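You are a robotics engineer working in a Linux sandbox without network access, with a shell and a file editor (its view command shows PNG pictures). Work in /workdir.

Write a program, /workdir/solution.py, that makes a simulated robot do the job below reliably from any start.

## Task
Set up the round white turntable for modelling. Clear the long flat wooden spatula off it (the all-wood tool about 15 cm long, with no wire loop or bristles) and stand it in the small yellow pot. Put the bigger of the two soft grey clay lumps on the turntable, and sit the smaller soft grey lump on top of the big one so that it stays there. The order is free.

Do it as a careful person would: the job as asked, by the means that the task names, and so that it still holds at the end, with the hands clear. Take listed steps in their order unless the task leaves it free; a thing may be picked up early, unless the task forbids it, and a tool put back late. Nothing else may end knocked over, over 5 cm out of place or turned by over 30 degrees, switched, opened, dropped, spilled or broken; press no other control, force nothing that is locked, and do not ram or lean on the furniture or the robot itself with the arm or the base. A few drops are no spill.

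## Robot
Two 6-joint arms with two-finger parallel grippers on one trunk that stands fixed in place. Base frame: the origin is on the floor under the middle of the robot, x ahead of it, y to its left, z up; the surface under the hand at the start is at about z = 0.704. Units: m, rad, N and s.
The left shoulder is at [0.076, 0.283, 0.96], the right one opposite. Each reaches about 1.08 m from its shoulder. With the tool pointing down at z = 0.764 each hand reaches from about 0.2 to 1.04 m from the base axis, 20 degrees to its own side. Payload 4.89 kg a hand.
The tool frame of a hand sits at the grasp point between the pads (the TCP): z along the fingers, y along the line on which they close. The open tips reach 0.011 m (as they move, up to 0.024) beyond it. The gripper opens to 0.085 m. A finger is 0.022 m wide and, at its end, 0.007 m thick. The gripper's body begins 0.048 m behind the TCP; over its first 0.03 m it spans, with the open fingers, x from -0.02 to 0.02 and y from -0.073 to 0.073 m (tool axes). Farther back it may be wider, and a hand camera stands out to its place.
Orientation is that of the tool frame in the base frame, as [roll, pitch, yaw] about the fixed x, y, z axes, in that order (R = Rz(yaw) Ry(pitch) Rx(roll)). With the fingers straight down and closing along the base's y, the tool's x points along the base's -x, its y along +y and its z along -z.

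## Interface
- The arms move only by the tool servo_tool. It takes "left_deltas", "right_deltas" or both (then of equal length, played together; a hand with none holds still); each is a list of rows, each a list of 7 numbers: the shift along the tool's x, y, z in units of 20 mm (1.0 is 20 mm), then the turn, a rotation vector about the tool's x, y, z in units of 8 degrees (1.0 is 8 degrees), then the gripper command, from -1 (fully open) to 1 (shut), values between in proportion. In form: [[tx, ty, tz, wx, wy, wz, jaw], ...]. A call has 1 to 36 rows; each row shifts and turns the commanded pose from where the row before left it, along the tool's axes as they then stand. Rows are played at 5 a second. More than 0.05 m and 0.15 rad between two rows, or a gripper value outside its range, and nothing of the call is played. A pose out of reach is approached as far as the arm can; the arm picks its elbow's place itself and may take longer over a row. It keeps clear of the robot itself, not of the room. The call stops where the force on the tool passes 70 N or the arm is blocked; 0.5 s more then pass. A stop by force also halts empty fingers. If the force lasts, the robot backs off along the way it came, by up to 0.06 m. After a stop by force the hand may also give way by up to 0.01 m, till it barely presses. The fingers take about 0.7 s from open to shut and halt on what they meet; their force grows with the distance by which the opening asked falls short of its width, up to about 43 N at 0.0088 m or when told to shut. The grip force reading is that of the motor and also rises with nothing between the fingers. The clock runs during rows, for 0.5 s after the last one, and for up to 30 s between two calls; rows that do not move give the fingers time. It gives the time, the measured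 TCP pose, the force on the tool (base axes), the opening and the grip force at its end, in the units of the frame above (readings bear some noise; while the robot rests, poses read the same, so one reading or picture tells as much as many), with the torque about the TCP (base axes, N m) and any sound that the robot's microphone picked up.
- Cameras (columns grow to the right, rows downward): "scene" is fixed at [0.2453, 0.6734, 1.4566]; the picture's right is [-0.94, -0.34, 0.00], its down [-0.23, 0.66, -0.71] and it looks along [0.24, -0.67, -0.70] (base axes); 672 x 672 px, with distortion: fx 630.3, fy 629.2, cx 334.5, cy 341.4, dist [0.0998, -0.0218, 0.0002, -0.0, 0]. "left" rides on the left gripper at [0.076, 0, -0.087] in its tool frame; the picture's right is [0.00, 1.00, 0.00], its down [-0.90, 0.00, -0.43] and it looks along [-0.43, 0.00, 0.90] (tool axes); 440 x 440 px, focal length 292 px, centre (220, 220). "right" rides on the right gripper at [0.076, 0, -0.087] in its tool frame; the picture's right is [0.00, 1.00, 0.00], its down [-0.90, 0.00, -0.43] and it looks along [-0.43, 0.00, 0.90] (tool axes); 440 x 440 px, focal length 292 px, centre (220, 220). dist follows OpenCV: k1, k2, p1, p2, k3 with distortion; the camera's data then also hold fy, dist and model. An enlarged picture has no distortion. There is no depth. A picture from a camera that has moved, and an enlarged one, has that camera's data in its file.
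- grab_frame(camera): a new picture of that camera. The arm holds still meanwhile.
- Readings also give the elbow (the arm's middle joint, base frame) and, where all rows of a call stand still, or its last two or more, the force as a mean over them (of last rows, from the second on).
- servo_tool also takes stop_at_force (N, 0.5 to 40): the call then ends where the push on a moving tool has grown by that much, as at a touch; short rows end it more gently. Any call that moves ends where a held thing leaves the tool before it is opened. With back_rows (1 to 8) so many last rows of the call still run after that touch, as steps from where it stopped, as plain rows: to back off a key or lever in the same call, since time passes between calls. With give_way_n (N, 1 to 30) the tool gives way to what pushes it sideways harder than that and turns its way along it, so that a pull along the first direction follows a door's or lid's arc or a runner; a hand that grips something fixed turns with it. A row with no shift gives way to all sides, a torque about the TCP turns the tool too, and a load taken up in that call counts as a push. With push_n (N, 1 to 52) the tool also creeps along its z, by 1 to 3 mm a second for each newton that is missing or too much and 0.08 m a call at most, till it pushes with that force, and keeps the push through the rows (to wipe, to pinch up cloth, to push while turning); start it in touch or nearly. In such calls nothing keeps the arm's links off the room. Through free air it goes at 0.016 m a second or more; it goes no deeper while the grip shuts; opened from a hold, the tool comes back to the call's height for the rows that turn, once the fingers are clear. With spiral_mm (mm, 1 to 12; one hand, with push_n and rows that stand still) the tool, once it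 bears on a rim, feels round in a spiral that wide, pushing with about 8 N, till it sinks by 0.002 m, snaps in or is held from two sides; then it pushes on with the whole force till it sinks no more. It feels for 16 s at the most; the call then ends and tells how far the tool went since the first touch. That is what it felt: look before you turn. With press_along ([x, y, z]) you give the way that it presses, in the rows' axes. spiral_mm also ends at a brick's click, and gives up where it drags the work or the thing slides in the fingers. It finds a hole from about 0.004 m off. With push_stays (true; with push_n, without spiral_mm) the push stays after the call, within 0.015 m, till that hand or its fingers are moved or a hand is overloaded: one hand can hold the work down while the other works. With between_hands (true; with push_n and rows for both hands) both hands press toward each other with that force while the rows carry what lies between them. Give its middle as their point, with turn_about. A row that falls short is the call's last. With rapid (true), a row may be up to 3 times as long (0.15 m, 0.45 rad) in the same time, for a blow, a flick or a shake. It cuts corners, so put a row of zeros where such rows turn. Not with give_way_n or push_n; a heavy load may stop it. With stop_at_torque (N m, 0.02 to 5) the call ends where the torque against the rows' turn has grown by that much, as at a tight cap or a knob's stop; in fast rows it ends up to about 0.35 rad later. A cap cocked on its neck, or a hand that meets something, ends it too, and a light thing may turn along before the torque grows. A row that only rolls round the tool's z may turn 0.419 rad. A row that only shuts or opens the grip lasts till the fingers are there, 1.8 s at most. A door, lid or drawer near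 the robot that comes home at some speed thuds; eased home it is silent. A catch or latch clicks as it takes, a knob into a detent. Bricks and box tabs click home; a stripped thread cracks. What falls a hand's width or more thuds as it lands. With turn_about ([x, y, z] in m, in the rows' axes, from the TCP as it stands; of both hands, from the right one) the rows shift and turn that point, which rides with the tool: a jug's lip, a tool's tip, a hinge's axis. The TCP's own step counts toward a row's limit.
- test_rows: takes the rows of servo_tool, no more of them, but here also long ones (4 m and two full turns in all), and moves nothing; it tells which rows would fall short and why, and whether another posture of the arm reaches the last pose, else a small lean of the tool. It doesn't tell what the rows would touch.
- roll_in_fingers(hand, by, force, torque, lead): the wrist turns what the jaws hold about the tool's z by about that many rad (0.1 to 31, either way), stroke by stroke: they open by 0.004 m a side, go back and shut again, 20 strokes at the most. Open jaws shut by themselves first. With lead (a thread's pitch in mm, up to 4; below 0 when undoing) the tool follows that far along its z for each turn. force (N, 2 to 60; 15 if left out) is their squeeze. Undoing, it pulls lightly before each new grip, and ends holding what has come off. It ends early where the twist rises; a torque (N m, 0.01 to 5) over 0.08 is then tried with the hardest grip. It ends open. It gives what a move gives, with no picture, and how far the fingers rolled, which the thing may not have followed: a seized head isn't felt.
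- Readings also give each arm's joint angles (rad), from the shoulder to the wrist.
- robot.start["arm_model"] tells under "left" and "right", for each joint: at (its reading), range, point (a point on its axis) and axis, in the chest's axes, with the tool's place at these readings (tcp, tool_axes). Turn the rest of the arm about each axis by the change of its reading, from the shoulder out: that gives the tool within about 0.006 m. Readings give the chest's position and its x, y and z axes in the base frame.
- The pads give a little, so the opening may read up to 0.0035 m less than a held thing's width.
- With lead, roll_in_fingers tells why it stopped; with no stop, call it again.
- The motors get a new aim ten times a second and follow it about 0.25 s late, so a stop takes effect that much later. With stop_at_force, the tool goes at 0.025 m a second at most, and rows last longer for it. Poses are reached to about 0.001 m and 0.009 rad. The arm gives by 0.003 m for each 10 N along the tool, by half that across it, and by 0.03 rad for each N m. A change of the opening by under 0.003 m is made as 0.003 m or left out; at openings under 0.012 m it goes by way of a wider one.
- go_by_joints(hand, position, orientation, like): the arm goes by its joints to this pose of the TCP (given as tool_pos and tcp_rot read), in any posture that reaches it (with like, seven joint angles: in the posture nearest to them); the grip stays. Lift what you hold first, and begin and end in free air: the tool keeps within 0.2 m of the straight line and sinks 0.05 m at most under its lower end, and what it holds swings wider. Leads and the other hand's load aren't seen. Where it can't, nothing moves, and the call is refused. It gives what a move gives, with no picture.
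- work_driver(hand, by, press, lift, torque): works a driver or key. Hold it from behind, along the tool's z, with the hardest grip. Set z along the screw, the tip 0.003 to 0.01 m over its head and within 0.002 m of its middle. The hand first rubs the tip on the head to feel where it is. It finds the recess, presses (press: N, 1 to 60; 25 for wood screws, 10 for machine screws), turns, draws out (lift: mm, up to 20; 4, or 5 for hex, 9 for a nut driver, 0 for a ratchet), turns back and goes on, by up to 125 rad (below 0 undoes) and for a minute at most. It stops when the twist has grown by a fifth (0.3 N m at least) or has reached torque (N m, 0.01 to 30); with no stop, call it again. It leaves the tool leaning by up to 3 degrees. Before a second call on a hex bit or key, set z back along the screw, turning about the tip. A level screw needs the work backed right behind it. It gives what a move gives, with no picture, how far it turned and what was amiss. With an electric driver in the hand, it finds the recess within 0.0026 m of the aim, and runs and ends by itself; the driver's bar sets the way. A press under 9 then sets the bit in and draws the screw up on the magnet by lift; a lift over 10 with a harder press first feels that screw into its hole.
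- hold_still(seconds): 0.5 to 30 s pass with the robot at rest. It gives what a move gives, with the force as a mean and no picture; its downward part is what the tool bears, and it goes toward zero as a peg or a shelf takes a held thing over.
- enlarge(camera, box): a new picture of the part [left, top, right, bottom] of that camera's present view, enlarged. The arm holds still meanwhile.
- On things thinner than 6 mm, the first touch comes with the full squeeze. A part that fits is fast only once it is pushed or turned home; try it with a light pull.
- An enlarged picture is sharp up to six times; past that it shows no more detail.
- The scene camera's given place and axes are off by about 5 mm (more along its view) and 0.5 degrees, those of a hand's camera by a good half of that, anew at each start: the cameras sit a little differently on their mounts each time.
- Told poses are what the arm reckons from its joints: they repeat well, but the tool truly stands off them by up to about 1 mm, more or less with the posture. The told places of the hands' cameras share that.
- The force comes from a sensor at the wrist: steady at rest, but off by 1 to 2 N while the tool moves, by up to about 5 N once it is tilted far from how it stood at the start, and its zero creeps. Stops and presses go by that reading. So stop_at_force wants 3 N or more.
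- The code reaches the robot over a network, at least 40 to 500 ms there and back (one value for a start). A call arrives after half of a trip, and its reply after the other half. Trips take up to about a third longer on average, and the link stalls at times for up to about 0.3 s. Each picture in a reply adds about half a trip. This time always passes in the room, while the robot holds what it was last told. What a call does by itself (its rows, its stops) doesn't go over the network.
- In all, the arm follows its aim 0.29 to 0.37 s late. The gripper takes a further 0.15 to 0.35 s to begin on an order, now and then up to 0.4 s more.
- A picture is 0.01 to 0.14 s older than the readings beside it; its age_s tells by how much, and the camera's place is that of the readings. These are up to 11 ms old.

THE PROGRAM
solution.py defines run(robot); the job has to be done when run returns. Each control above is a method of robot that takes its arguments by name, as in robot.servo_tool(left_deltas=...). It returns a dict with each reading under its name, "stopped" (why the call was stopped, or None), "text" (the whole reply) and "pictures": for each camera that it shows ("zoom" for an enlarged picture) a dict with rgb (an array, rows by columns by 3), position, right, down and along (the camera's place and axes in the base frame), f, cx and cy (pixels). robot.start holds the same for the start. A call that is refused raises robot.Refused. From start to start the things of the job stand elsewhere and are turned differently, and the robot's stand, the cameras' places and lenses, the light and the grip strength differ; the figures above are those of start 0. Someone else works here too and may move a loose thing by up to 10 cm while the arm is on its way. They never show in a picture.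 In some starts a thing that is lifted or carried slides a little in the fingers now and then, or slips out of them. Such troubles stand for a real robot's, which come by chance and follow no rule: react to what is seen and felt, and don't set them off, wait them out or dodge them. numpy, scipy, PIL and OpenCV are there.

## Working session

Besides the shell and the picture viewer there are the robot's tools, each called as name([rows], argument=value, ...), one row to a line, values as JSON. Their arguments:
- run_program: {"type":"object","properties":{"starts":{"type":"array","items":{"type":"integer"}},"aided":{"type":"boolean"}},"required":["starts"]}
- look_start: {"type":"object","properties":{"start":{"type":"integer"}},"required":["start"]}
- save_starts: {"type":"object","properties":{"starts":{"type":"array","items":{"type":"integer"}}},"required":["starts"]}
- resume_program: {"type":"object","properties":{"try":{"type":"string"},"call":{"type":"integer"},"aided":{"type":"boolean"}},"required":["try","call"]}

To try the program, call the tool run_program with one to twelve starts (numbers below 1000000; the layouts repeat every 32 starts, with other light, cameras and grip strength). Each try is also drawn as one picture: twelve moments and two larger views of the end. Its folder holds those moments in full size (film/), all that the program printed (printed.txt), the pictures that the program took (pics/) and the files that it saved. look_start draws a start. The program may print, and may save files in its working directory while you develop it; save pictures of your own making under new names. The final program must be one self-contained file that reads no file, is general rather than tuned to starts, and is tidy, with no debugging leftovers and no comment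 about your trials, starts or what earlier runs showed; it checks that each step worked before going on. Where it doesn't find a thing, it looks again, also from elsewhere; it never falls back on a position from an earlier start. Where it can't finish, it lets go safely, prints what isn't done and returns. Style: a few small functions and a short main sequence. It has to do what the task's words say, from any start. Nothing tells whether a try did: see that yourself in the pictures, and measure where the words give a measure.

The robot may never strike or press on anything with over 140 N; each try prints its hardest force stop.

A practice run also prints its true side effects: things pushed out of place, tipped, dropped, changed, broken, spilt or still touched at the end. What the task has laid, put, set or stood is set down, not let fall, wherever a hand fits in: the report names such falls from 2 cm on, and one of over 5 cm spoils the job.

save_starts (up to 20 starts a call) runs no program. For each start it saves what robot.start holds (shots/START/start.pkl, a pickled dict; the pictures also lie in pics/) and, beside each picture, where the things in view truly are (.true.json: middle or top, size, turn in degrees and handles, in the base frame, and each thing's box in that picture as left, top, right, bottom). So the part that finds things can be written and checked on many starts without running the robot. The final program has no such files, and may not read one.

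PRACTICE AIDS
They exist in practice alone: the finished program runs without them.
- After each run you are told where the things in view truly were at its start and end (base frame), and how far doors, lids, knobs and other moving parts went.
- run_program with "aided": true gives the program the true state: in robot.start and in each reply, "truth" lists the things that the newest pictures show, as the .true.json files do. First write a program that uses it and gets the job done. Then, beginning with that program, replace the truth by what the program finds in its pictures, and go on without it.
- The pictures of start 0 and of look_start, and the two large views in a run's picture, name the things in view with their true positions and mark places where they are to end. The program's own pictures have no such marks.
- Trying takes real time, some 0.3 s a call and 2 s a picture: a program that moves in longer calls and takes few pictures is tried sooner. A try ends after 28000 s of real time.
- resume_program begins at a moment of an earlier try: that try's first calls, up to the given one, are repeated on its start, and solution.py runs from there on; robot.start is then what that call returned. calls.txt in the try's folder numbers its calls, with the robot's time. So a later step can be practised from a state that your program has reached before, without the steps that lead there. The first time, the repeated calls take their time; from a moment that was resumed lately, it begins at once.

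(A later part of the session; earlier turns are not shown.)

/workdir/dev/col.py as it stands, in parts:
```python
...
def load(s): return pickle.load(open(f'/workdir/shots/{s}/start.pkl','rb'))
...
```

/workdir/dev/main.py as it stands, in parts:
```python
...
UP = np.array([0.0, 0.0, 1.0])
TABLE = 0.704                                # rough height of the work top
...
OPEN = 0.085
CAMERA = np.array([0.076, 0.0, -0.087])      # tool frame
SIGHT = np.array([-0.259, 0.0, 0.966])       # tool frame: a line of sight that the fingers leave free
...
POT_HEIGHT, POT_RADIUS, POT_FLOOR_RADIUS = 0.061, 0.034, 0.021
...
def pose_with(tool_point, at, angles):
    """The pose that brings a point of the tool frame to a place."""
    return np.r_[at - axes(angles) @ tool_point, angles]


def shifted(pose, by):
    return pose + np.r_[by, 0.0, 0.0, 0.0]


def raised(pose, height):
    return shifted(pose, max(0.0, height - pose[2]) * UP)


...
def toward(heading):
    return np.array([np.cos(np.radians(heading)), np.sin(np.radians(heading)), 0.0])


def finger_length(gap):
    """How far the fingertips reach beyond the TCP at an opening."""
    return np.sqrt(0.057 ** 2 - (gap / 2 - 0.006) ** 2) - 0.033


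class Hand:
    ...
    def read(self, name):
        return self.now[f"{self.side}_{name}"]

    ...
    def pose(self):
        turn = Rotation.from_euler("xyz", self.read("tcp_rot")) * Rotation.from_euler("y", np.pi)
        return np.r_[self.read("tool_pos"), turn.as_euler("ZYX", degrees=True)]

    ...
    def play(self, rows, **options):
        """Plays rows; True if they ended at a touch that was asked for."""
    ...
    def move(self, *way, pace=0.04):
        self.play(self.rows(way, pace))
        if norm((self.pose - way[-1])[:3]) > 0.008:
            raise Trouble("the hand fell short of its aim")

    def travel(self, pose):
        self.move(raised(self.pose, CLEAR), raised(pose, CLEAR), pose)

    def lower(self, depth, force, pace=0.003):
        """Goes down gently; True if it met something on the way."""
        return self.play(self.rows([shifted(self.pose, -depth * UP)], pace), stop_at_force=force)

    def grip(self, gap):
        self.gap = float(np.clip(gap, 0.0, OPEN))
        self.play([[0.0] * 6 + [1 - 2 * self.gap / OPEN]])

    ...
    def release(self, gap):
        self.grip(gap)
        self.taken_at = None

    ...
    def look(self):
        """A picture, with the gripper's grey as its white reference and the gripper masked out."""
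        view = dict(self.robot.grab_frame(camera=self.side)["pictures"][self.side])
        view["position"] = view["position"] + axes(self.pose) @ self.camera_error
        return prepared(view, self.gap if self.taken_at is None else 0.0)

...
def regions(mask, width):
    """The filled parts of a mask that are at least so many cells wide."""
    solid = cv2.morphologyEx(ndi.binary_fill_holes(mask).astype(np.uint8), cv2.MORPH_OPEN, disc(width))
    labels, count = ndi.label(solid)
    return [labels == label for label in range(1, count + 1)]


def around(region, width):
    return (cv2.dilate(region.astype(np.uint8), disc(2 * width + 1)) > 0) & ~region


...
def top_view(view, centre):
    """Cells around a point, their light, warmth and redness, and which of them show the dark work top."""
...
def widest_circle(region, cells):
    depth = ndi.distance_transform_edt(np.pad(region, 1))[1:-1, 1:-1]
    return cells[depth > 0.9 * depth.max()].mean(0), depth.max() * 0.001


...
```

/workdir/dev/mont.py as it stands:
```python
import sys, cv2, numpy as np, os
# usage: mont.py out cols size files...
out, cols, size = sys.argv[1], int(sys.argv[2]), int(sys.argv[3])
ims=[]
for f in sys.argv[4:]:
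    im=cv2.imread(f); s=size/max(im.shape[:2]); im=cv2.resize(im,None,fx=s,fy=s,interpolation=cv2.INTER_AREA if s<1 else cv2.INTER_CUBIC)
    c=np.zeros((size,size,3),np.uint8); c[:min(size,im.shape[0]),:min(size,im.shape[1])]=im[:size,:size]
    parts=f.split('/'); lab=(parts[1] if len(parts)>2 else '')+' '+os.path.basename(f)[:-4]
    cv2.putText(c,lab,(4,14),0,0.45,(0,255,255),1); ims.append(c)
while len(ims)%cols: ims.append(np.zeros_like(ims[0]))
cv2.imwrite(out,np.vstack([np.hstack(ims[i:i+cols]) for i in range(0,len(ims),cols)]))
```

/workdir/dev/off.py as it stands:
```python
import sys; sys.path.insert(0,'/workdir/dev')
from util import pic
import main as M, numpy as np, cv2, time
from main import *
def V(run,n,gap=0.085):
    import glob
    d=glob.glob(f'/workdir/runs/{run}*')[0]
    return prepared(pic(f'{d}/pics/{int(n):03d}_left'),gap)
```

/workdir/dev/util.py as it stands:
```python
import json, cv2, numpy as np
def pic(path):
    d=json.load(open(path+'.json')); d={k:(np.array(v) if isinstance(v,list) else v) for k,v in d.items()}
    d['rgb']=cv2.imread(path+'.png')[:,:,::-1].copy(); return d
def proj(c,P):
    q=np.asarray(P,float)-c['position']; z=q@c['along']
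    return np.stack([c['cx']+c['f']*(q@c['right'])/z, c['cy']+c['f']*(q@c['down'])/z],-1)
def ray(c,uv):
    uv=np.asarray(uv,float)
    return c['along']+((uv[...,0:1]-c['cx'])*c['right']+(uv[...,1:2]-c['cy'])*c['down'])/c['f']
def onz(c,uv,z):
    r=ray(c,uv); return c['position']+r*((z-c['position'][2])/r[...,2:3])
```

View /workdir/dev/v.png

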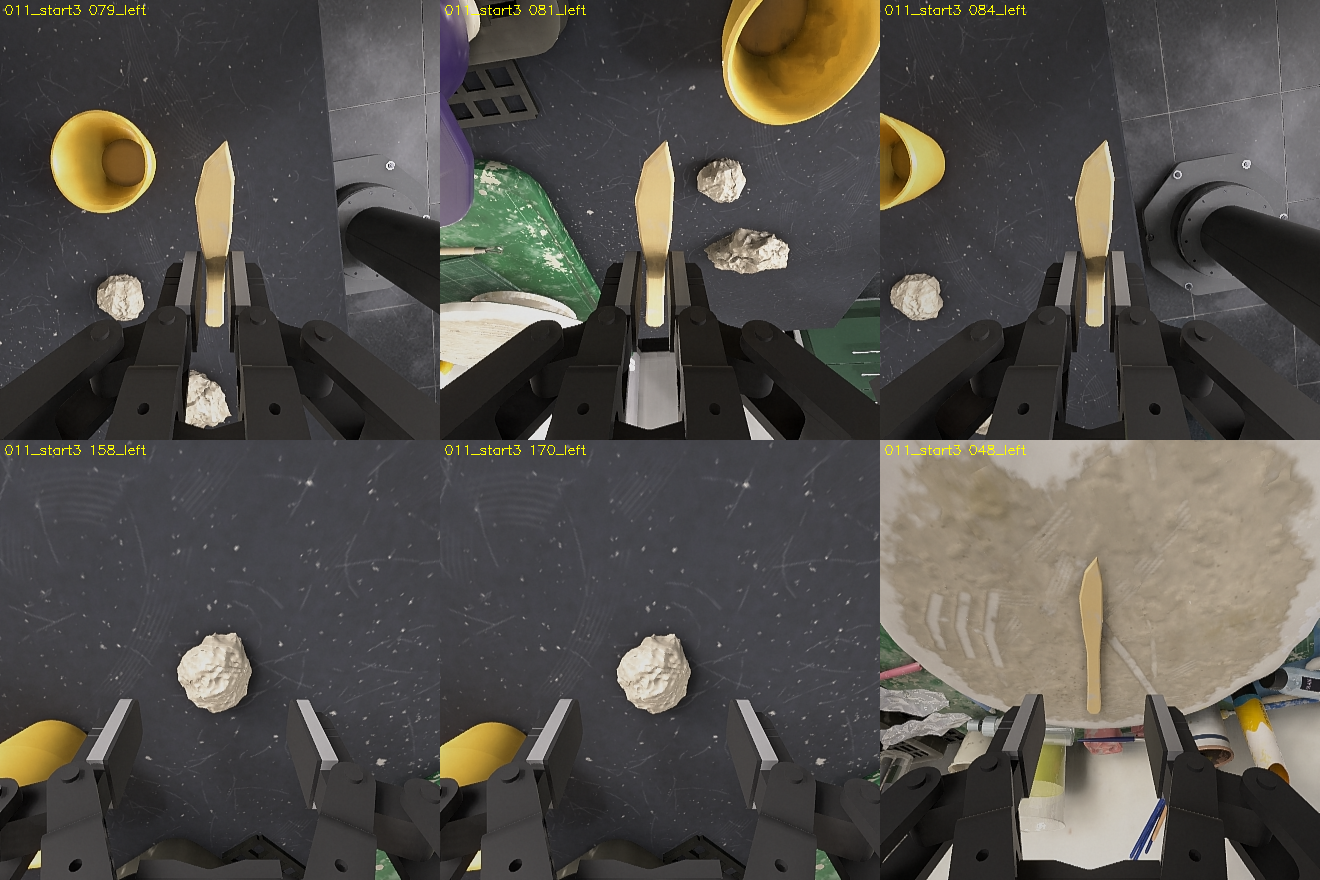

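```bash
cd /workdir && cat > dev/t2.py <<'E'
from off import *
v=V('011_start3',79,0.0)
near=np.array([0.4917,-0.2857,0.704])+0.075*toward(170)
cells, light, warmth, redness, dark = top_view(v, np.r_[near[:2], TABLE + POT_HEIGHT])
print(cells.shape, v['warmth'][160,60:160:8].round(2), v['redness'][160,60:160:8].round(2))
for region in regions(around(warmth > 0.85, 2) | (warmth > 0.85), 15):
    hull = cv2.convexHull(np.argwhere(region & (warmth > 0.85))[:, ::-1].astype(np.int32))
    filled = cv2.fillConvexPoly(np.zeros(region.shape, np.uint8), hull, 1) > 0
    centre, radius = widest_circle(filled, cells)
    print(centre,radius,dark[around(filled, 15)].mean(),redness[region].mean())
print('spat',v['warmth'][140:250:8,215].round(2))
v=V('011_start3',158,0.065)
near=np.array([0.5249,-0.17,0.703])
cells, light, warmth, redness, dark = top_view(v, np.r_[near[:2], TABLE + 0.012])
print(cells.shape,dark.mean())
stands_out = np.log((light + 1) / np.median(light[dark])) + 2 * (warmth - np.median(warmth[dark])) > 0.8
things = stands_out & (redness > -0.1) & (light > 0)
for region in regions(things & ~around(warmth > 0.7, 3) & (warmth < 0.7), 13):
    rim=around(region,12)
    print(region.sum(), (light[around(region, 3)] > 0).all(), np.median(warmth[region]), (dark|(redness<-0.1))[rim].mean())
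print(pic('runs/011_start3/pics/081_left').keys())
for n in (79,81,84):
    p=pic(f'runs/011_start3/pics/0{n}_left'); print(p['position'],p['along'],p['right'])
E
python3 dev/t2.py 2>&1 || (cd dev && python3 t2.py)
```

```text
(281, 281, 3) [0.37 0.77 1.17 1.17 1.19 1.15 1.23 1.14 1.07 1.   0.97 0.09 0.58] [-0.02  0.08  0.19  0.2   0.2   0.22  0.33  0.31  0.31  0.3   0.3  -0.02
  0.08]
[ 0.49217947 -0.28753633  0.765     ] 0.02570992026436488 0.46562054208273895 0.23072894
spat [-0.08  0.08  0.41  0.35  0.39  0.41  0.41  0.4   0.41  0.42  0.39  0.37
  0.41  0.42]
(224, 224, 3) 0.6569076849489796
1453 True 0.039810024 0.9957825679475164
dict_keys(['position', 'right', 'down', 'along', 'f', 'cx', 'cy', 'age_s', 'rgb'])
[ 0.4191 -0.2739  0.965 ] [ 0.0257  0.1837 -0.9826] [-0.9852  0.1709  0.0061]
[ 0.5516 -0.3507  0.9086] [ 0.1289  0.7483 -0.6507] [-0.9857  0.1684 -0.0015]
[ 0.3433 -0.2586  0.9641] [ 0.0285  0.1827 -0.9828] [-0.9843  0.176   0.0042]
```

```bash
cd /workdir && cat > dev/t2.py <<'E'
from off import *
import glob
for run in ('011_start3','011_start8','011_start18'):
    out=[]
    for f in sorted(glob.glob(f'/workdir/runs/{run}/pics/*_left.png')):
        rgb=cv2.imread(f)[:,:,::-1].astype(float)+4
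        a=np.concatenate([rgb[385:435, 5:45], rgb[385:435, 395:435]]).reshape(-1,3)
        g=a.mean(0)
        band=rgb[330:440].reshape(-1,3); l=band.mean(1)
        d=band[l<np.percentile(l,40)].mean(0)
        out.append(f"{f[-12:-9]}:{np.log(g[0]/g[2]):.2f}/{np.log(d[0]/d[2]):.2f}({g.mean():.0f},{d.mean():.0f})")
    print(run,' '.join(out))
v=V('011_start3',79,0.0)
near=np.array([0.4917,-0.2857,0.704])+0.075*toward(170)
cells, light, warmth, redness, dark = top_view(v, np.r_[near[:2], TABLE + POT_HEIGHT])
cv2.imwrite('/workdir/dev/v.png',np.hstack([light,np.clip(warmth*200,0,255),(warmth>0.85)*255,dark*255]))
E
cd dev && python3 t2.py
```

```text
011_start3 000:0.04/0.04(46,42) 005:0.04/0.03(57,37) 009:0.05/-0.00(75,61) 013:0.09/0.07(50,49) 016:0.04/0.03(77,51) 021:0.05/0.06(58,50) 023:0.05/0.08(51,47) 026:0.05/0.07(57,53) 031:0.05/0.07(48,45) 033:0.05/0.07(53,50) 035:0.05/0.07(55,53) 040:0.05/0.07(52,49) 042:0.05/0.07(44,42) 045:0.05/0.07(52,49) 048:0.08/0.10(30,30) 062:0.04/0.06(48,47) 064:0.05/0.06(41,41) 066:0.05/0.06(42,41) 070:0.07/0.08(36,31) 079:0.07/0.11(51,32) 081:0.10/0.16(38,25) 084:0.06/0.09(55,32) 094:0.04/0.04(71,49) 096:0.04/0.01(71,54) 098:0.04/0.01(71,48) 101:0.04/0.01(57,51) 132:0.05/0.08(46,41) 134:0.05/0.08(50,44) 136:0.05/0.08(49,44) 140:0.05/0.08(53,48) 143:0.05/0.10(51,45) 145:0.05/0.07(49,44) 148:0.04/0.03(67,43) 152:0.04/0.01(67,46) 154:0.04/0.04(70,43) 156:0.04/0.03(66,44) 158:0.13/0.05(49,40) 164:0.04/0.02(66,46) 166:0.04/0.04(65,39) 168:0.04/0.03(68,45) 170:0.13/0.05(50,40)
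011_start8 000:-0.04/-0.03(52,44) 005:-0.04/-0.06(56,41) 008:-0.01/-0.02(59,52) 013:-0.01/-0.02(52,47) 016:-0.04/-0.06(57,42) 021:-0.04/-0.04(59,49) 023:-0.04/-0.04(55,47) 025:-0.04/-0.04(60,51) 030:-0.03/-0.03(59,52) 032:-0.04/-0.04(61,53) 034:-0.03/-0.04(62,54) 039:-0.03/-0.03(56,48) 041:-0.04/-0.04(55,47) 044:-0.03/-0.04(59,51) 047:0.01/0.00(31,27) 063:-0.03/-0.04(57,48) 065:-0.04/-0.04(53,46) 067:-0.03/-0.04(51,44) 071:0.01/0.00(29,25) 082:-0.05/-0.05(62,51) 084:-0.04/-0.05(64,55) 086:-0.05/-0.06(65,52) 089:-0.04/-0.06(48,43) 120:-0.03/-0.02(55,47) 123:-0.03/-0.02(54,47) 125:-0.03/-0.02(55,48) 128:-0.04/-0.05(64,47) 132:-0.06/-0.07(57,42) 134:-0.04/-0.05(64,45) 136:-0.05/-0.05(67,48) 139:-0.01/-0.04(35,35) 147:-0.01/0.01(39,35) 149:-0.00/0.00(35,33) 152:-0.01/0.00(42,39) 161:-0.03/-0.03(57,48) 163:-0.03/-0.03(53,47) 165:-0.03/-0.03(56,48)
011_start18 000:0.07/0.06(74,63) 005:0.06/0.06(58,46) 008:0.09/0.08(68,60) 012:0.10/0.09(57,53) 015:0.06/0.06(61,48) 020:0.07/0.08(68,60) 022:0.06/0.09(69,62) 024:0.07/0.08(66,59) 029:0.08/0.09(61,56) 031:0.07/0.09(58,54) 033:0.07/0.09(63,58) 038:0.08/0.08(62,57) 040:0.07/0.08(61,56) 042:0.07/0.09(61,56) 046:0.13/0.09(40,34) 055:0.11/0.13(46,34) 057:0.10/0.11(58,37) 069:0.07/0.12(48,36) 071:0.09/0.13(53,41) 073:0.08/0.13(48,36) 080:0.05/0.11(60,50) 082:0.06/0.15(65,51) 085:0.06/0.12(58,45) 088:0.06/0.06(66,50) 090:0.06/0.06(60,49) 093:0.06/0.06(57,45) 097:0.07/0.08(60,52) 099:0.07/0.09(70,62) 102:0.06/0.08(68,60) 105:0.06/0.05(69,57) 107:0.06/0.08(72,64) 110:0.10/0.09(73,60) 113:0.06/0.04(70,62) 115:0.06/0.03(70,68) 118:0.06/0.04(72,68) 122:0.06/0.10(61,51) 124:0.07/0.15(63,49) 127:0.07/0.12(56,45) 131:0.09/0.12(36,36) 138:0.11/0.13(45,33) 140:0.10/0.10(58,39) 152:0.07/0.11(53,41) 154:0.09/0.13(55,43) 156:0.09/0.12(54,42) 159:0.05/0.07(69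,59) 161:0.06/0.07(63,59) 164:0.06/0.06(61,52) 166:0.12/0.05(59,53) 196:0.08/0.08(55,50) 198:0.08/0.09(57,53) 200:0.08/0.09(56,52) 203:0.06/0.06(60,47) 207:0.05/0.05(70,54) 209:0.06/0.07(55,40) 211:0.06/0.05(64,51) 213:0.13/0.07(39,37) 218:0.05/0.05(64,50) 221:0.06/0.07(58,42) 223:0.06/0.06(54,43) 225:0.14/0.07(43,41)[ WARN:0@1.527] global loadsave.cpp:1063 imwrite_ Unsupported depth image for selected encoder is fallbacked to CV_8U.
```

View /workdir/dev/v.png

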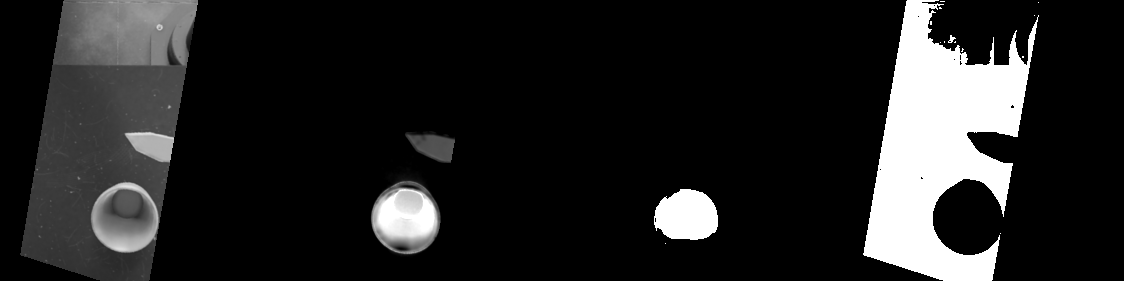

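```bash
cd /workdir && for s in 8 18; do grep -v "^    #[0-9]* t[0-9]" runs/011_start$s/printed.txt | grep -i "lump\|seat" | cut -c1-120; echo; done; python3 dev/mont.py dev/v.png 3 440 runs/011_start3/pics/101_left.png runs/011_start3/pics/136_left.png runs/011_start3/pics/140_left.png runs/011_start8/pics/125_left.png runs/011_start8/pics/165_left.png runs/011_start18/pics/200_left.png
```

```text
    #1 TRUE big clay lump [0.494, -0.053, 0.715] top_z=0.736
    #1 TRUE small clay lump [0.525, -0.171, 0.714] top_z=0.73
search big lump [ 0.45  -0.08   0.744] [ 0.4869 -0.0455  0.704 ]
locate big lump [ 0.4898 -0.0464  0.702 ]
take big lump -45 0.0771 [ 0.4897 -0.0465  0.702 ]
    #80 TRUE big clay lump [0.496, -0.052, 0.715] top_z=0.736
    #84 TRUE big clay lump [0.498, -0.051, 0.716] top_z=0.737
    #86 TRUE big clay lump [0.499, -0.052, 0.718] top_z=0.739
    #90 TRUE big clay lump [0.5, -0.051, 0.72] top_z=0.742
    #93 TRUE big clay lump [0.499, -0.052, 0.734] top_z=0.757
    #94 TRUE big clay lump [0.838, 0.04, 0.811] top_z=0.834
    #95 TRUE big clay lump [0.838, 0.04, 0.797] top_z=0.82
    #96 TRUE big clay lump [0.839, 0.037, 0.796] top_z=0.819
locate big lump [0.8372 0.0409 0.778 ]
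search small lump [ 0.45  -0.08   0.744] [ 0.5226 -0.1684  0.704 ]
locate small lump [ 0.5242 -0.1699  0.702 ]
take small lump -27 0.0394 [ 0.5241 -0.1701  0.702 ]
    #121 TRUE small clay lump [0.525, -0.171, 0.73] top_z=0.746
    #123 TRUE small clay lump [0.839, 0.008, 0.872] top_z=0.888
    #125 TRUE small clay lump [0.865, 0.06, 0.872] top_z=0.889
    #127 TRUE small clay lump [0.866, 0.026, 0.872] top_z=0.888
seat [0.8347 0.0368 0.815 ] [0.8236 0.0514 0.778 ]
    #129 TRUE small clay lump [0.836, 0.036, 0.844] top_z=0.86
    #130 TRUE small clay lump [0.836, 0.036, 0.826] top_z=0.843
locate small lump [0.8378 0.0342 0.812 ]

    #1 TRUE big clay lump [0.494, -0.053, 0.715] top_z=0.736
    #1 TRUE small clay lump [0.525, -0.171, 0.714] top_z=0.73
search big lump [ 0.45  -0.08   0.744] [ 0.4907 -0.0451  0.704 ]
locate big lump [ 0.4905 -0.0469  0.704 ]
take big lump -45 0.0771 [ 0.4904 -0.0469  0.704 ]
    #147 TRUE big clay lump [0.496, -0.052, 0.716] top_z=0.736
    #151 TRUE big clay lump [0.498, -0.052, 0.718] top_z=0.739
    #155 TRUE big clay lump [0.499, -0.051, 0.72] top_z=0.742
    #160 TRUE big clay lump [0.499, -0.051, 0.734] top_z=0.756
    #161 TRUE big clay lump [0.838, 0.043, 0.811] top_z=0.834
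    #162 TRUE big clay lump [0.838, 0.043, 0.798] top_z=0.82
    #163 TRUE big clay lump [0.838, 0.04, 0.797] top_z=0.819
locate big lump [0.834  0.0465 0.78  ]
search small lump [ 0.45  -0.08   0.744] [ 0.524  -0.1698  0.704 ]
locate small lump [ 0.5248 -0.1703  0.704 ]
take small lump -45 0.0396 [ 0.5245 -0.1705  0.704 ]
place_small_lump: the small lump is no longer where it was
locate small lump [ 0.5248 -0.1703  0.703 ]
take small lump -45 0.0396 [ 0.5244 -0.1707  0.703 ]
place_small_lump: the small lump is no longer where it was
not done: place_small_lump
```

View /workdir/dev/v.png

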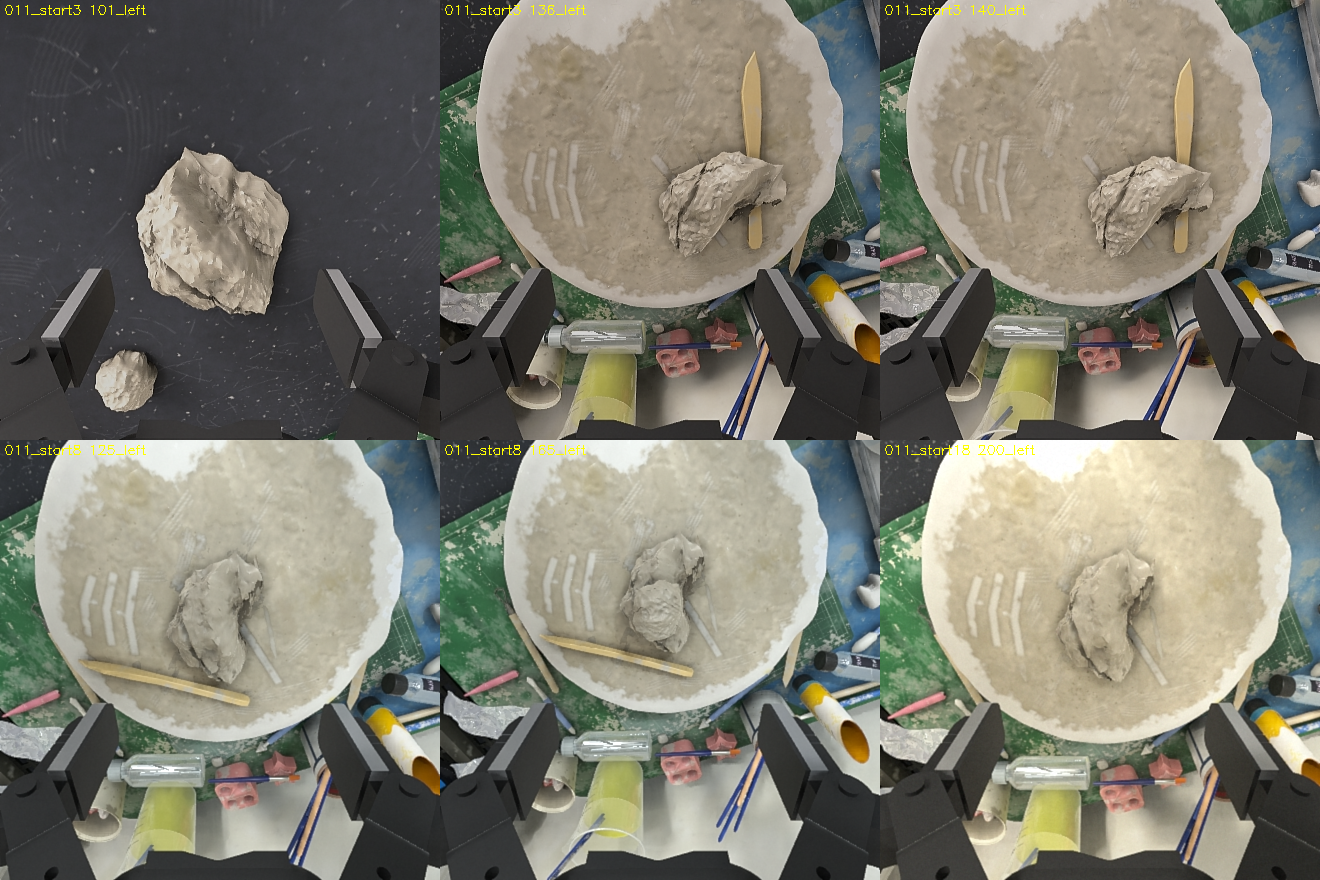

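```bash
cd /workdir && ls runs/011_start3 runs/011_start3/film; grep "#8[3-9] t\|#9[0-9] t" runs/011_start3/printed.txt | cut -c1-110; grep "#9[4-8] t\|#11[3-9] t\|#12[0-2] t\|#13[0-3] t" runs/011_start8/printed.txt | cut -c1-110
```

```text
runs/011_start3:
calls.txt
film
film.png
pics
printed.txt
solution.py

runs/011_start3/film:
00_0s.png
01_19s.png
02_29s.png
03_46s.png
04_65s.png
05_78s.png
06_104s.png
07_116s.png
08_138s.png
09_165s.png
10_184s.png
11_208s.png
    #83 t127.2 [0.4907, -0.0471, 0.7152] o0.0853 g0.3 F[0.0, -0.2, 0.9] stopped in row 14 (left hand): the for
    #84 t128.3 [0.4898, -0.0462, 0.722] o0.0853 g0.1 F[0.3, 0.1, -0.2] 
    #85 t129.9 [0.4896, -0.0464, 0.7231] o0.0691 g4.6 F[-1.1, -0.2, 2.6] 
    #86 t131.0 [0.4906, -0.0468, 0.7234] o0.0691 g3.3 F[-2.0, 0.2, 1.6] 
    #87 t132.6 [0.491, -0.0466, 0.7242] o0.0655 g6.2 F[0.0, 0.8, 3.0] 
    #88 t133.8 [0.491, -0.0465, 0.7242] o0.0655 g5.5 F[-0.4, 0.8, 3.1] 
    #89 t135.3 [0.4915, -0.0462, 0.7247] o0.0623 g8.0 F[-0.1, 1.5, 3.7] 
    #90 t136.5 [0.4908, -0.0466, 0.725] o0.0619 g6.7 F[2.2, 1.5, 3.0] 
    #91 t137.9 [0.4908, -0.0468, 0.7255] o0.058 g8.5 F[1.7, 1.7, 3.6] 
    #92 t139.0 [0.4903, -0.0466, 0.7256] o0.0576 g6.9 F[1.9, 1.3, 2.5] 
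    #93 t140.3 [0.4901, -0.0469, 0.7261] o0.054 g8.7 F[1.6, 2.1, 3.7] 
    #94 t141.5 [0.4902, -0.0464, 0.7266] o0.0536 g7.5 F[1.4, 0.7, 1.7] 
    #95 t143.0 [0.4902, -0.0465, 0.7269] o0.0504 g9.1 F[1.8, 2.0, 3.4] 
    #96 t144.1 [0.4904, -0.0464, 0.7269] o0.0504 g8.0 F[0.9, 1.5, 2.8] 
    #97 t145.5 [0.4906, -0.0464, 0.7275] o0.0468 g10.4 F[1.6, 1.6, 2.4] 
    #98 t146.6 [0.4907, -0.0462, 0.7279] o0.0464 g8.8 F[0.8, 0.3, 0.6] 
    #99 t148.8 [0.4906, -0.0464, 0.7282] o0.0432 g10.9 F[0.9, 0.6, 1.3] 
    #94 t127.4 [0.8272, 0.0454, 0.8172] o0.0445 g9.2 F[-0.7, 0.3, -2.0] 
    #95 t130.3 [0.8271, 0.045, 0.8028] o0.0445 g8.9 F[-0.4, 0.4, 0.2] stopped in row 11 (left hand): the force
    #96 t131.7 [0.8271, 0.045, 0.8029] o0.0705 g0.1 F[-0.5, 0.3, -0.7] 
    #97 t133.5 [0.8272, 0.0452, 0.8625] o0.0705 g0.1 F[-0.5, 0.3, -0.5] 
    #98 test left hand would fall short: row 1, 2, 3 (row 1: joint 3 at its end (1 is at the shoulder); short 
    #114 t151.5 [0.5541, -0.2081, 0.91] o0.0853 g0.0 F[0.7, 0.3, 0.5] 
    #116 t154.9 [0.5234, -0.1709, 0.7695] o0.0645 g0.2 F[-0.3, 0.3, -0.1] 
    #118 t159.0 [0.5239, -0.1714, 0.7212] o0.0645 g0.2 F[-0.1, 0.4, -0.3] stopped in row 14 (left hand): the f
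    #119 t160.1 [0.5242, -0.17, 0.7282] o0.0645 g0.1 F[0.2, -0.1, -0.9] 
    #120 t161.7 [0.5241, -0.1702, 0.7285] o0.0328 g4.6 F[-0.4, 0.4, -0.5] 
    #121 t163.3 [0.5241, -0.1705, 0.7429] o0.0325 g3.9 F[-0.2, 0.8, -1.2] 
    #130 t178.5 [0.8353, 0.0368, 0.8379] o0.032 g3.3 F[-0.3, 0.6, 1.3] stopped in row 14 (left hand): the forc
    #131 t179.9 [0.8352, 0.0368, 0.8371] o0.0611 g0.0 F[0.1, 0.4, -0.5] 
    #132 t181.8 [0.835, 0.037, 0.8972] o0.0611 g0.0 F[-0.3, 0.1, -0.8] 
    #133 test left hand would fall short: row 1, 2, 3 (row 1: joint 3 at its end (1 is at the shoulder); short
```

```bash
cd /workdir && cat dev/base.py | head -60; python3 - <<'E'
import pickle
for s in range(22):
    d=pickle.load(open(f'shots/{s}/start.pkl','rb'))
    import json,glob
    t=json.load(open(glob.glob(f'shots/{s}/**/*scene*.true.json',recursive=True)[0]))
    t=t if isinstance(t,list) else t.get('things',t)
    print(s,d['left_tool_pos'],[(x['name'][:9],x['centre'],x.get('yaw')) for x in t if 'spatula' in x['name'] or 'big clay' in x['name']])
E
```

```text
import numpy as np, cv2, pickle
from scipy.spatial.transform import Rotation as Rot

def down(yaw=0.0, lean=0.0):
    return Rot.from_euler('z', yaw).as_matrix() @ np.diag([-1.0, 1, -1]) @ Rot.from_euler('y', lean).as_matrix()

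class Arm:
    def __init__(s, robot, side):
        s.robot, s.side, s.last = robot, side, robot.start
        s.gap = s.last[side+'_opening']
    @property
    def p(s): return np.array(s.last[s.side+'_tool_pos'], float)
    @property
    def R(s): return Rot.from_euler('xyz', s.last[s.side+'_tcp_rot']).as_matrix()
    def rows(s, way, step=0.035, turn=0.13):
        p, R = s.p, s.R; out=[]
        jaw = float(np.clip(1-2*s.gap/0.085, -1, 1))
        for q, Q in way:
            q=np.array(q,float)
            w = Rot.from_matrix(R.T@Q).as_rotvec()
            n = max(1, int(np.ceil(max(np.linalg.norm(q-p)/step, np.linalg.norm(w)/turn))))
            d = (q-p)/n
            for i in range(n):
                out.append([*(R.T@d/0.02), *(w/n/np.radians(8)), jaw])
                R = R@Rot.from_rotvec(w/n).as_matrix()
            p = q
        return [[float(v) for v in r] for r in out]
    def play(s, rows, **kw):
        for i in range(0, len(rows), 36):
            s.last = s.robot.servo_tool(**{s.side+'_deltas': rows[i:i+36]}, **kw)
            if s.last['stopped']: break
        return s.last
    def move(s, p, R=None, step=0.035, **kw):
        R = s.R if R is None else R
        r = s.play(s.rows([(p,R)], step), **kw)
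        print('move', s.side, np.round(p,4), 'err', np.round((s.p-p)*1000,1), round(np.degrees(Rot.from_matrix(s.R.T@R).magnitude()),2), 'F', r[s.side+'_ft_force'], r['stopped'], 't', r['clock'])
        return r
    def grip(s, gap, n=1):
        s.gap = gap
        r = s.play([[0,0,0,0,0,0,float(np.clip(1-2*gap/0.085,-1,1))]]*n)
        print('grip', round(gap,4), 'open', r[s.side+'_opening'], 'f', r[s.side+'_gripper_force'], 'F', r[s.side+'_ft_force'], r['stopped'])
        return r
def truth(r):
    t=r.get('truth')
    if isinstance(t,dict): t=t.get('things',t)
    return t
def tr(robot, names=('clay lump',), cam='left'):
    r=robot.grab_frame(camera=cam)
    for t in r['truth']:
        if any(n in t['name'] for n in names): print('   T',t['name'],t.get('centre'),t.get('top_z'),t.get('tilt'),t.get('yaw'),t.get('foot_top_z'))
    return r
0 [0.6277, 0.3508, 1.017] [('wooden mo', [0.673, 0.165, 0.783], 68.0), ('big clay ', [0.394, 0.047, 0.715], None)]
1 [0.5682, 0.3204, 0.9623] [('wooden mo', [0.848, 0.193, 0.783], -173.0), ('big clay ', [0.444, 0.047, 0.715], None)]
2 [0.5406, 0.2718, 1.0177] [('wooden mo', [0.709, 0.18, 0.783], -22.0), ('big clay ', [0.394, -0.003, 0.715], None)]
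3 [0.6752, 0.1334, 0.9374] [('wooden mo', [0.847, 0.036, 0.783], -23.0), ('big clay ', [0.494, -0.053, 0.715], None)]
4 [0.7013, 0.288, 0.943] [('wooden mo', [0.79, 0.123, 0.783], 50.0), ('big clay ', [0.494, 0.047, 0.715], None)]
5 [0.6582, 0.2118, 0.9324] [('wooden mo', [0.804, -0.015, 0.783], -162.0), ('big clay ', [0.444, -0.053, 0.715], None)]
6 [0.6343, 0.2569, 0.9278] [('wooden mo', [0.742, 0.194, 0.783], 45.0), ('big clay ', [0.444, 0.047, 0.715], None)]
7 [0.6369, 0.2305, 0.9594] [('wooden mo', [0.711, 0.101, 0.783], -153.0), ('big clay ', [0.444, -0.003, 0.715], None)]
8 [0.5525, 0.0956, 0.9987] [('wooden mo', [0.878, -0.008, 0.783], 37.0), ('big clay ', [0.494, -0.053, 0.715], None)]
9 [0.6626, 0.3589, 0.9561] [('wooden mo', [0.825, 0.152, 0.783], -57.0), ('big clay ', [0.444, 0.047, 0.715], None)]
10 [0.6639, 0.3234, 0.9349] [('wooden mo', [0.843, 0.067, 0.783], 139.0), ('big clay ', [0.494, 0.047, 0.715], None)]
11 [0.6043, 0.2061, 1.0197] [('wooden mo', [0.748, 0.111, 0.783], 173.0), ('big clay ', [0.394, -0.003, 0.715], None)]
12 [0.6988, 0.2706, 0.9507] [('wooden mo', [0.777, 0.061, 0.783], 1.0), ('big clay ', [0.494, -0.053, 0.715], None)]
13 [0.6055, 0.1715, 1.0158] [('wooden mo', [0.694, 0.049, 0.783], 152.0), ('big clay ', [0.394, -0.003, 0.715], None)]
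14 [0.6151, 0.1976, 1.0247] [('wooden mo', [0.897, 0.055, 0.783], -138.0), ('big clay ', [0.494, -0.003, 0.715], None)]
15 [0.596, 0.2783, 1.0193] [('wooden mo', [0.797, 0.113, 0.783], 87.0), ('big clay ', [0.444, -0.003, 0.715], None)]
16 [0.6005, 0.2624, 0.9461] [('wooden mo', [0.695, 0.033, 0.783], 75.0), ('big clay ', [0.394, -0.003, 0.715], None)]
17 [0.5525, 0.0914, 0.9928] [('wooden mo', [0.748, -0.033, 0.783], 158.0), ('big clay ', [0.444, -0.053, 0.715], None)]
18 [0.5297, 0.1851, 0.9739] [('wooden mo', [0.895, 0.108, 0.783], -92.0), ('big clay ', [0.494, -0.053, 0.715], None)]
19 [0.594, 0.206, 0.9921] [('wooden mo', [0.83, 0.155, 0.783], 92.0), ('big clay ', [0.444, -0.003, 0.715], None)]
20 [0.645, 0.178, 0.9682] [('wooden mo', [0.793, 0.077, 0.783], 150.0), ('big clay ', [0.394, -0.003, 0.715], None)]
21 [0.6094, 0.3497, 1.0106] [('wooden mo', [0.704, 0.111, 0.783], -82.0), ('big clay ', [0.444, 0.047, 0.715], None)]
```

```bash
cd /workdir && cat > dev/exp1.py <<'E'

def run(robot):
    P={1:[0.5682,0.3204],5:[0.6582,0.2118],8:[0.5525,0.0956],10:[0.6639,0.3234],14:[0.6151,0.1976],17:[0.5525,0.0914],18:[0.5297,0.1851],19:[0.594,0.206],3:[0.6752,0.1334]}
    s=min(P,key=lambda k:norm(np.array(P[k])-robot.start['left_tool_pos'][:2]))
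    idle, hand = Hand(robot, "right"), Hand(robot, "left")
    T={t['name']:np.array(t['centre']) for t in robot.start['truth'] if 'centre' in t}
    idle.move(raised(idle.pose, TABLE + 0.38), np.array([0.4, -0.62, TABLE + 0.42, 0, 0, 0]))
    if s==3:
        hand.gap=0.004
        hand.travel(np.array([0.4277,-0.223,0.8623,80,15,0]))
        w=np.array([0.5698,-0.2485,0.8608,80,15,0])
        rows=hand.rows([hand.pose,w*[1,1,1,1,0,0]+[0,0,0,0,-25,0],w],0.025)
        print(len(rows),robot.test_rows(left_deltas=rows)['text'][:400])
        hand.play(rows); print(hand.now['text'][:700], hand.pose)
        return
    heading,final,cen={1:(-45,.062,1),5:(-45,.058,1),8:(-45,.054,1),10:(-45,.058,0),14:(-60,.058,1),17:(-30,.058,1),18:(-75,.058,1),19:(-45,.050,1)}[s]
    c=T['big clay lump']; off=np.array([-0.004,0.0065,0]); ac=toward(heading+90)
    at=np.r_[c[:2],TABLE]+(ac*(off@ac) if cen else off)
    plate=np.r_[c[:2]+[0.334,0.1],0.78]; d=plate-T['wooden modelling spatula']; d[2]=0; plate+=0.02*d/norm(d)
    print('variant',heading,final,cen)
    hand.travel(np.r_[at+(0.02+finger_length(OPEN))*UP+0.02*UP,heading,0,0])
    hand.lower(0.045,4,pace=0.004)
    floor=hand.pose[2]-finger_length(OPEN)
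    for gap in np.linspace(0.07,final,3):
        hand.move(np.r_[at[:2], floor + 0.0025 + finger_length(gap), heading, 0, 0]); hand.grip(gap)
    hand.move(shifted(hand.pose,0.015*UP),pace=0.004)
    hand.now=robot.hold_still(seconds=3); print('held',hand.read('gripper_force'),hand.read('ft_force'))
    if hand.read('gripper_force')<1.5: return
    above=np.r_[plate+(0.018+finger_length(hand.gap))*UP,heading,0,0]
    hand.move(raised(hand.pose,above[2]),above,pace=0.025)
    hand.now=robot.hold_still(seconds=3); print('held',hand.read('gripper_force'),hand.read('ft_force'))
    hand.lower(0.03,4,pace=0.002)
    hand.release(OPEN)
    hand.move(shifted(hand.pose,0.06*UP),pace=0.01)
    hand.move(pose_with(CAMERA+0.2*SIGHT,plate,(-25,0,0)))
    hand.look()
E
cat dev/main.py dev/exp1.py dev/wrap.py > solution.py
```

```text
(no output)
```

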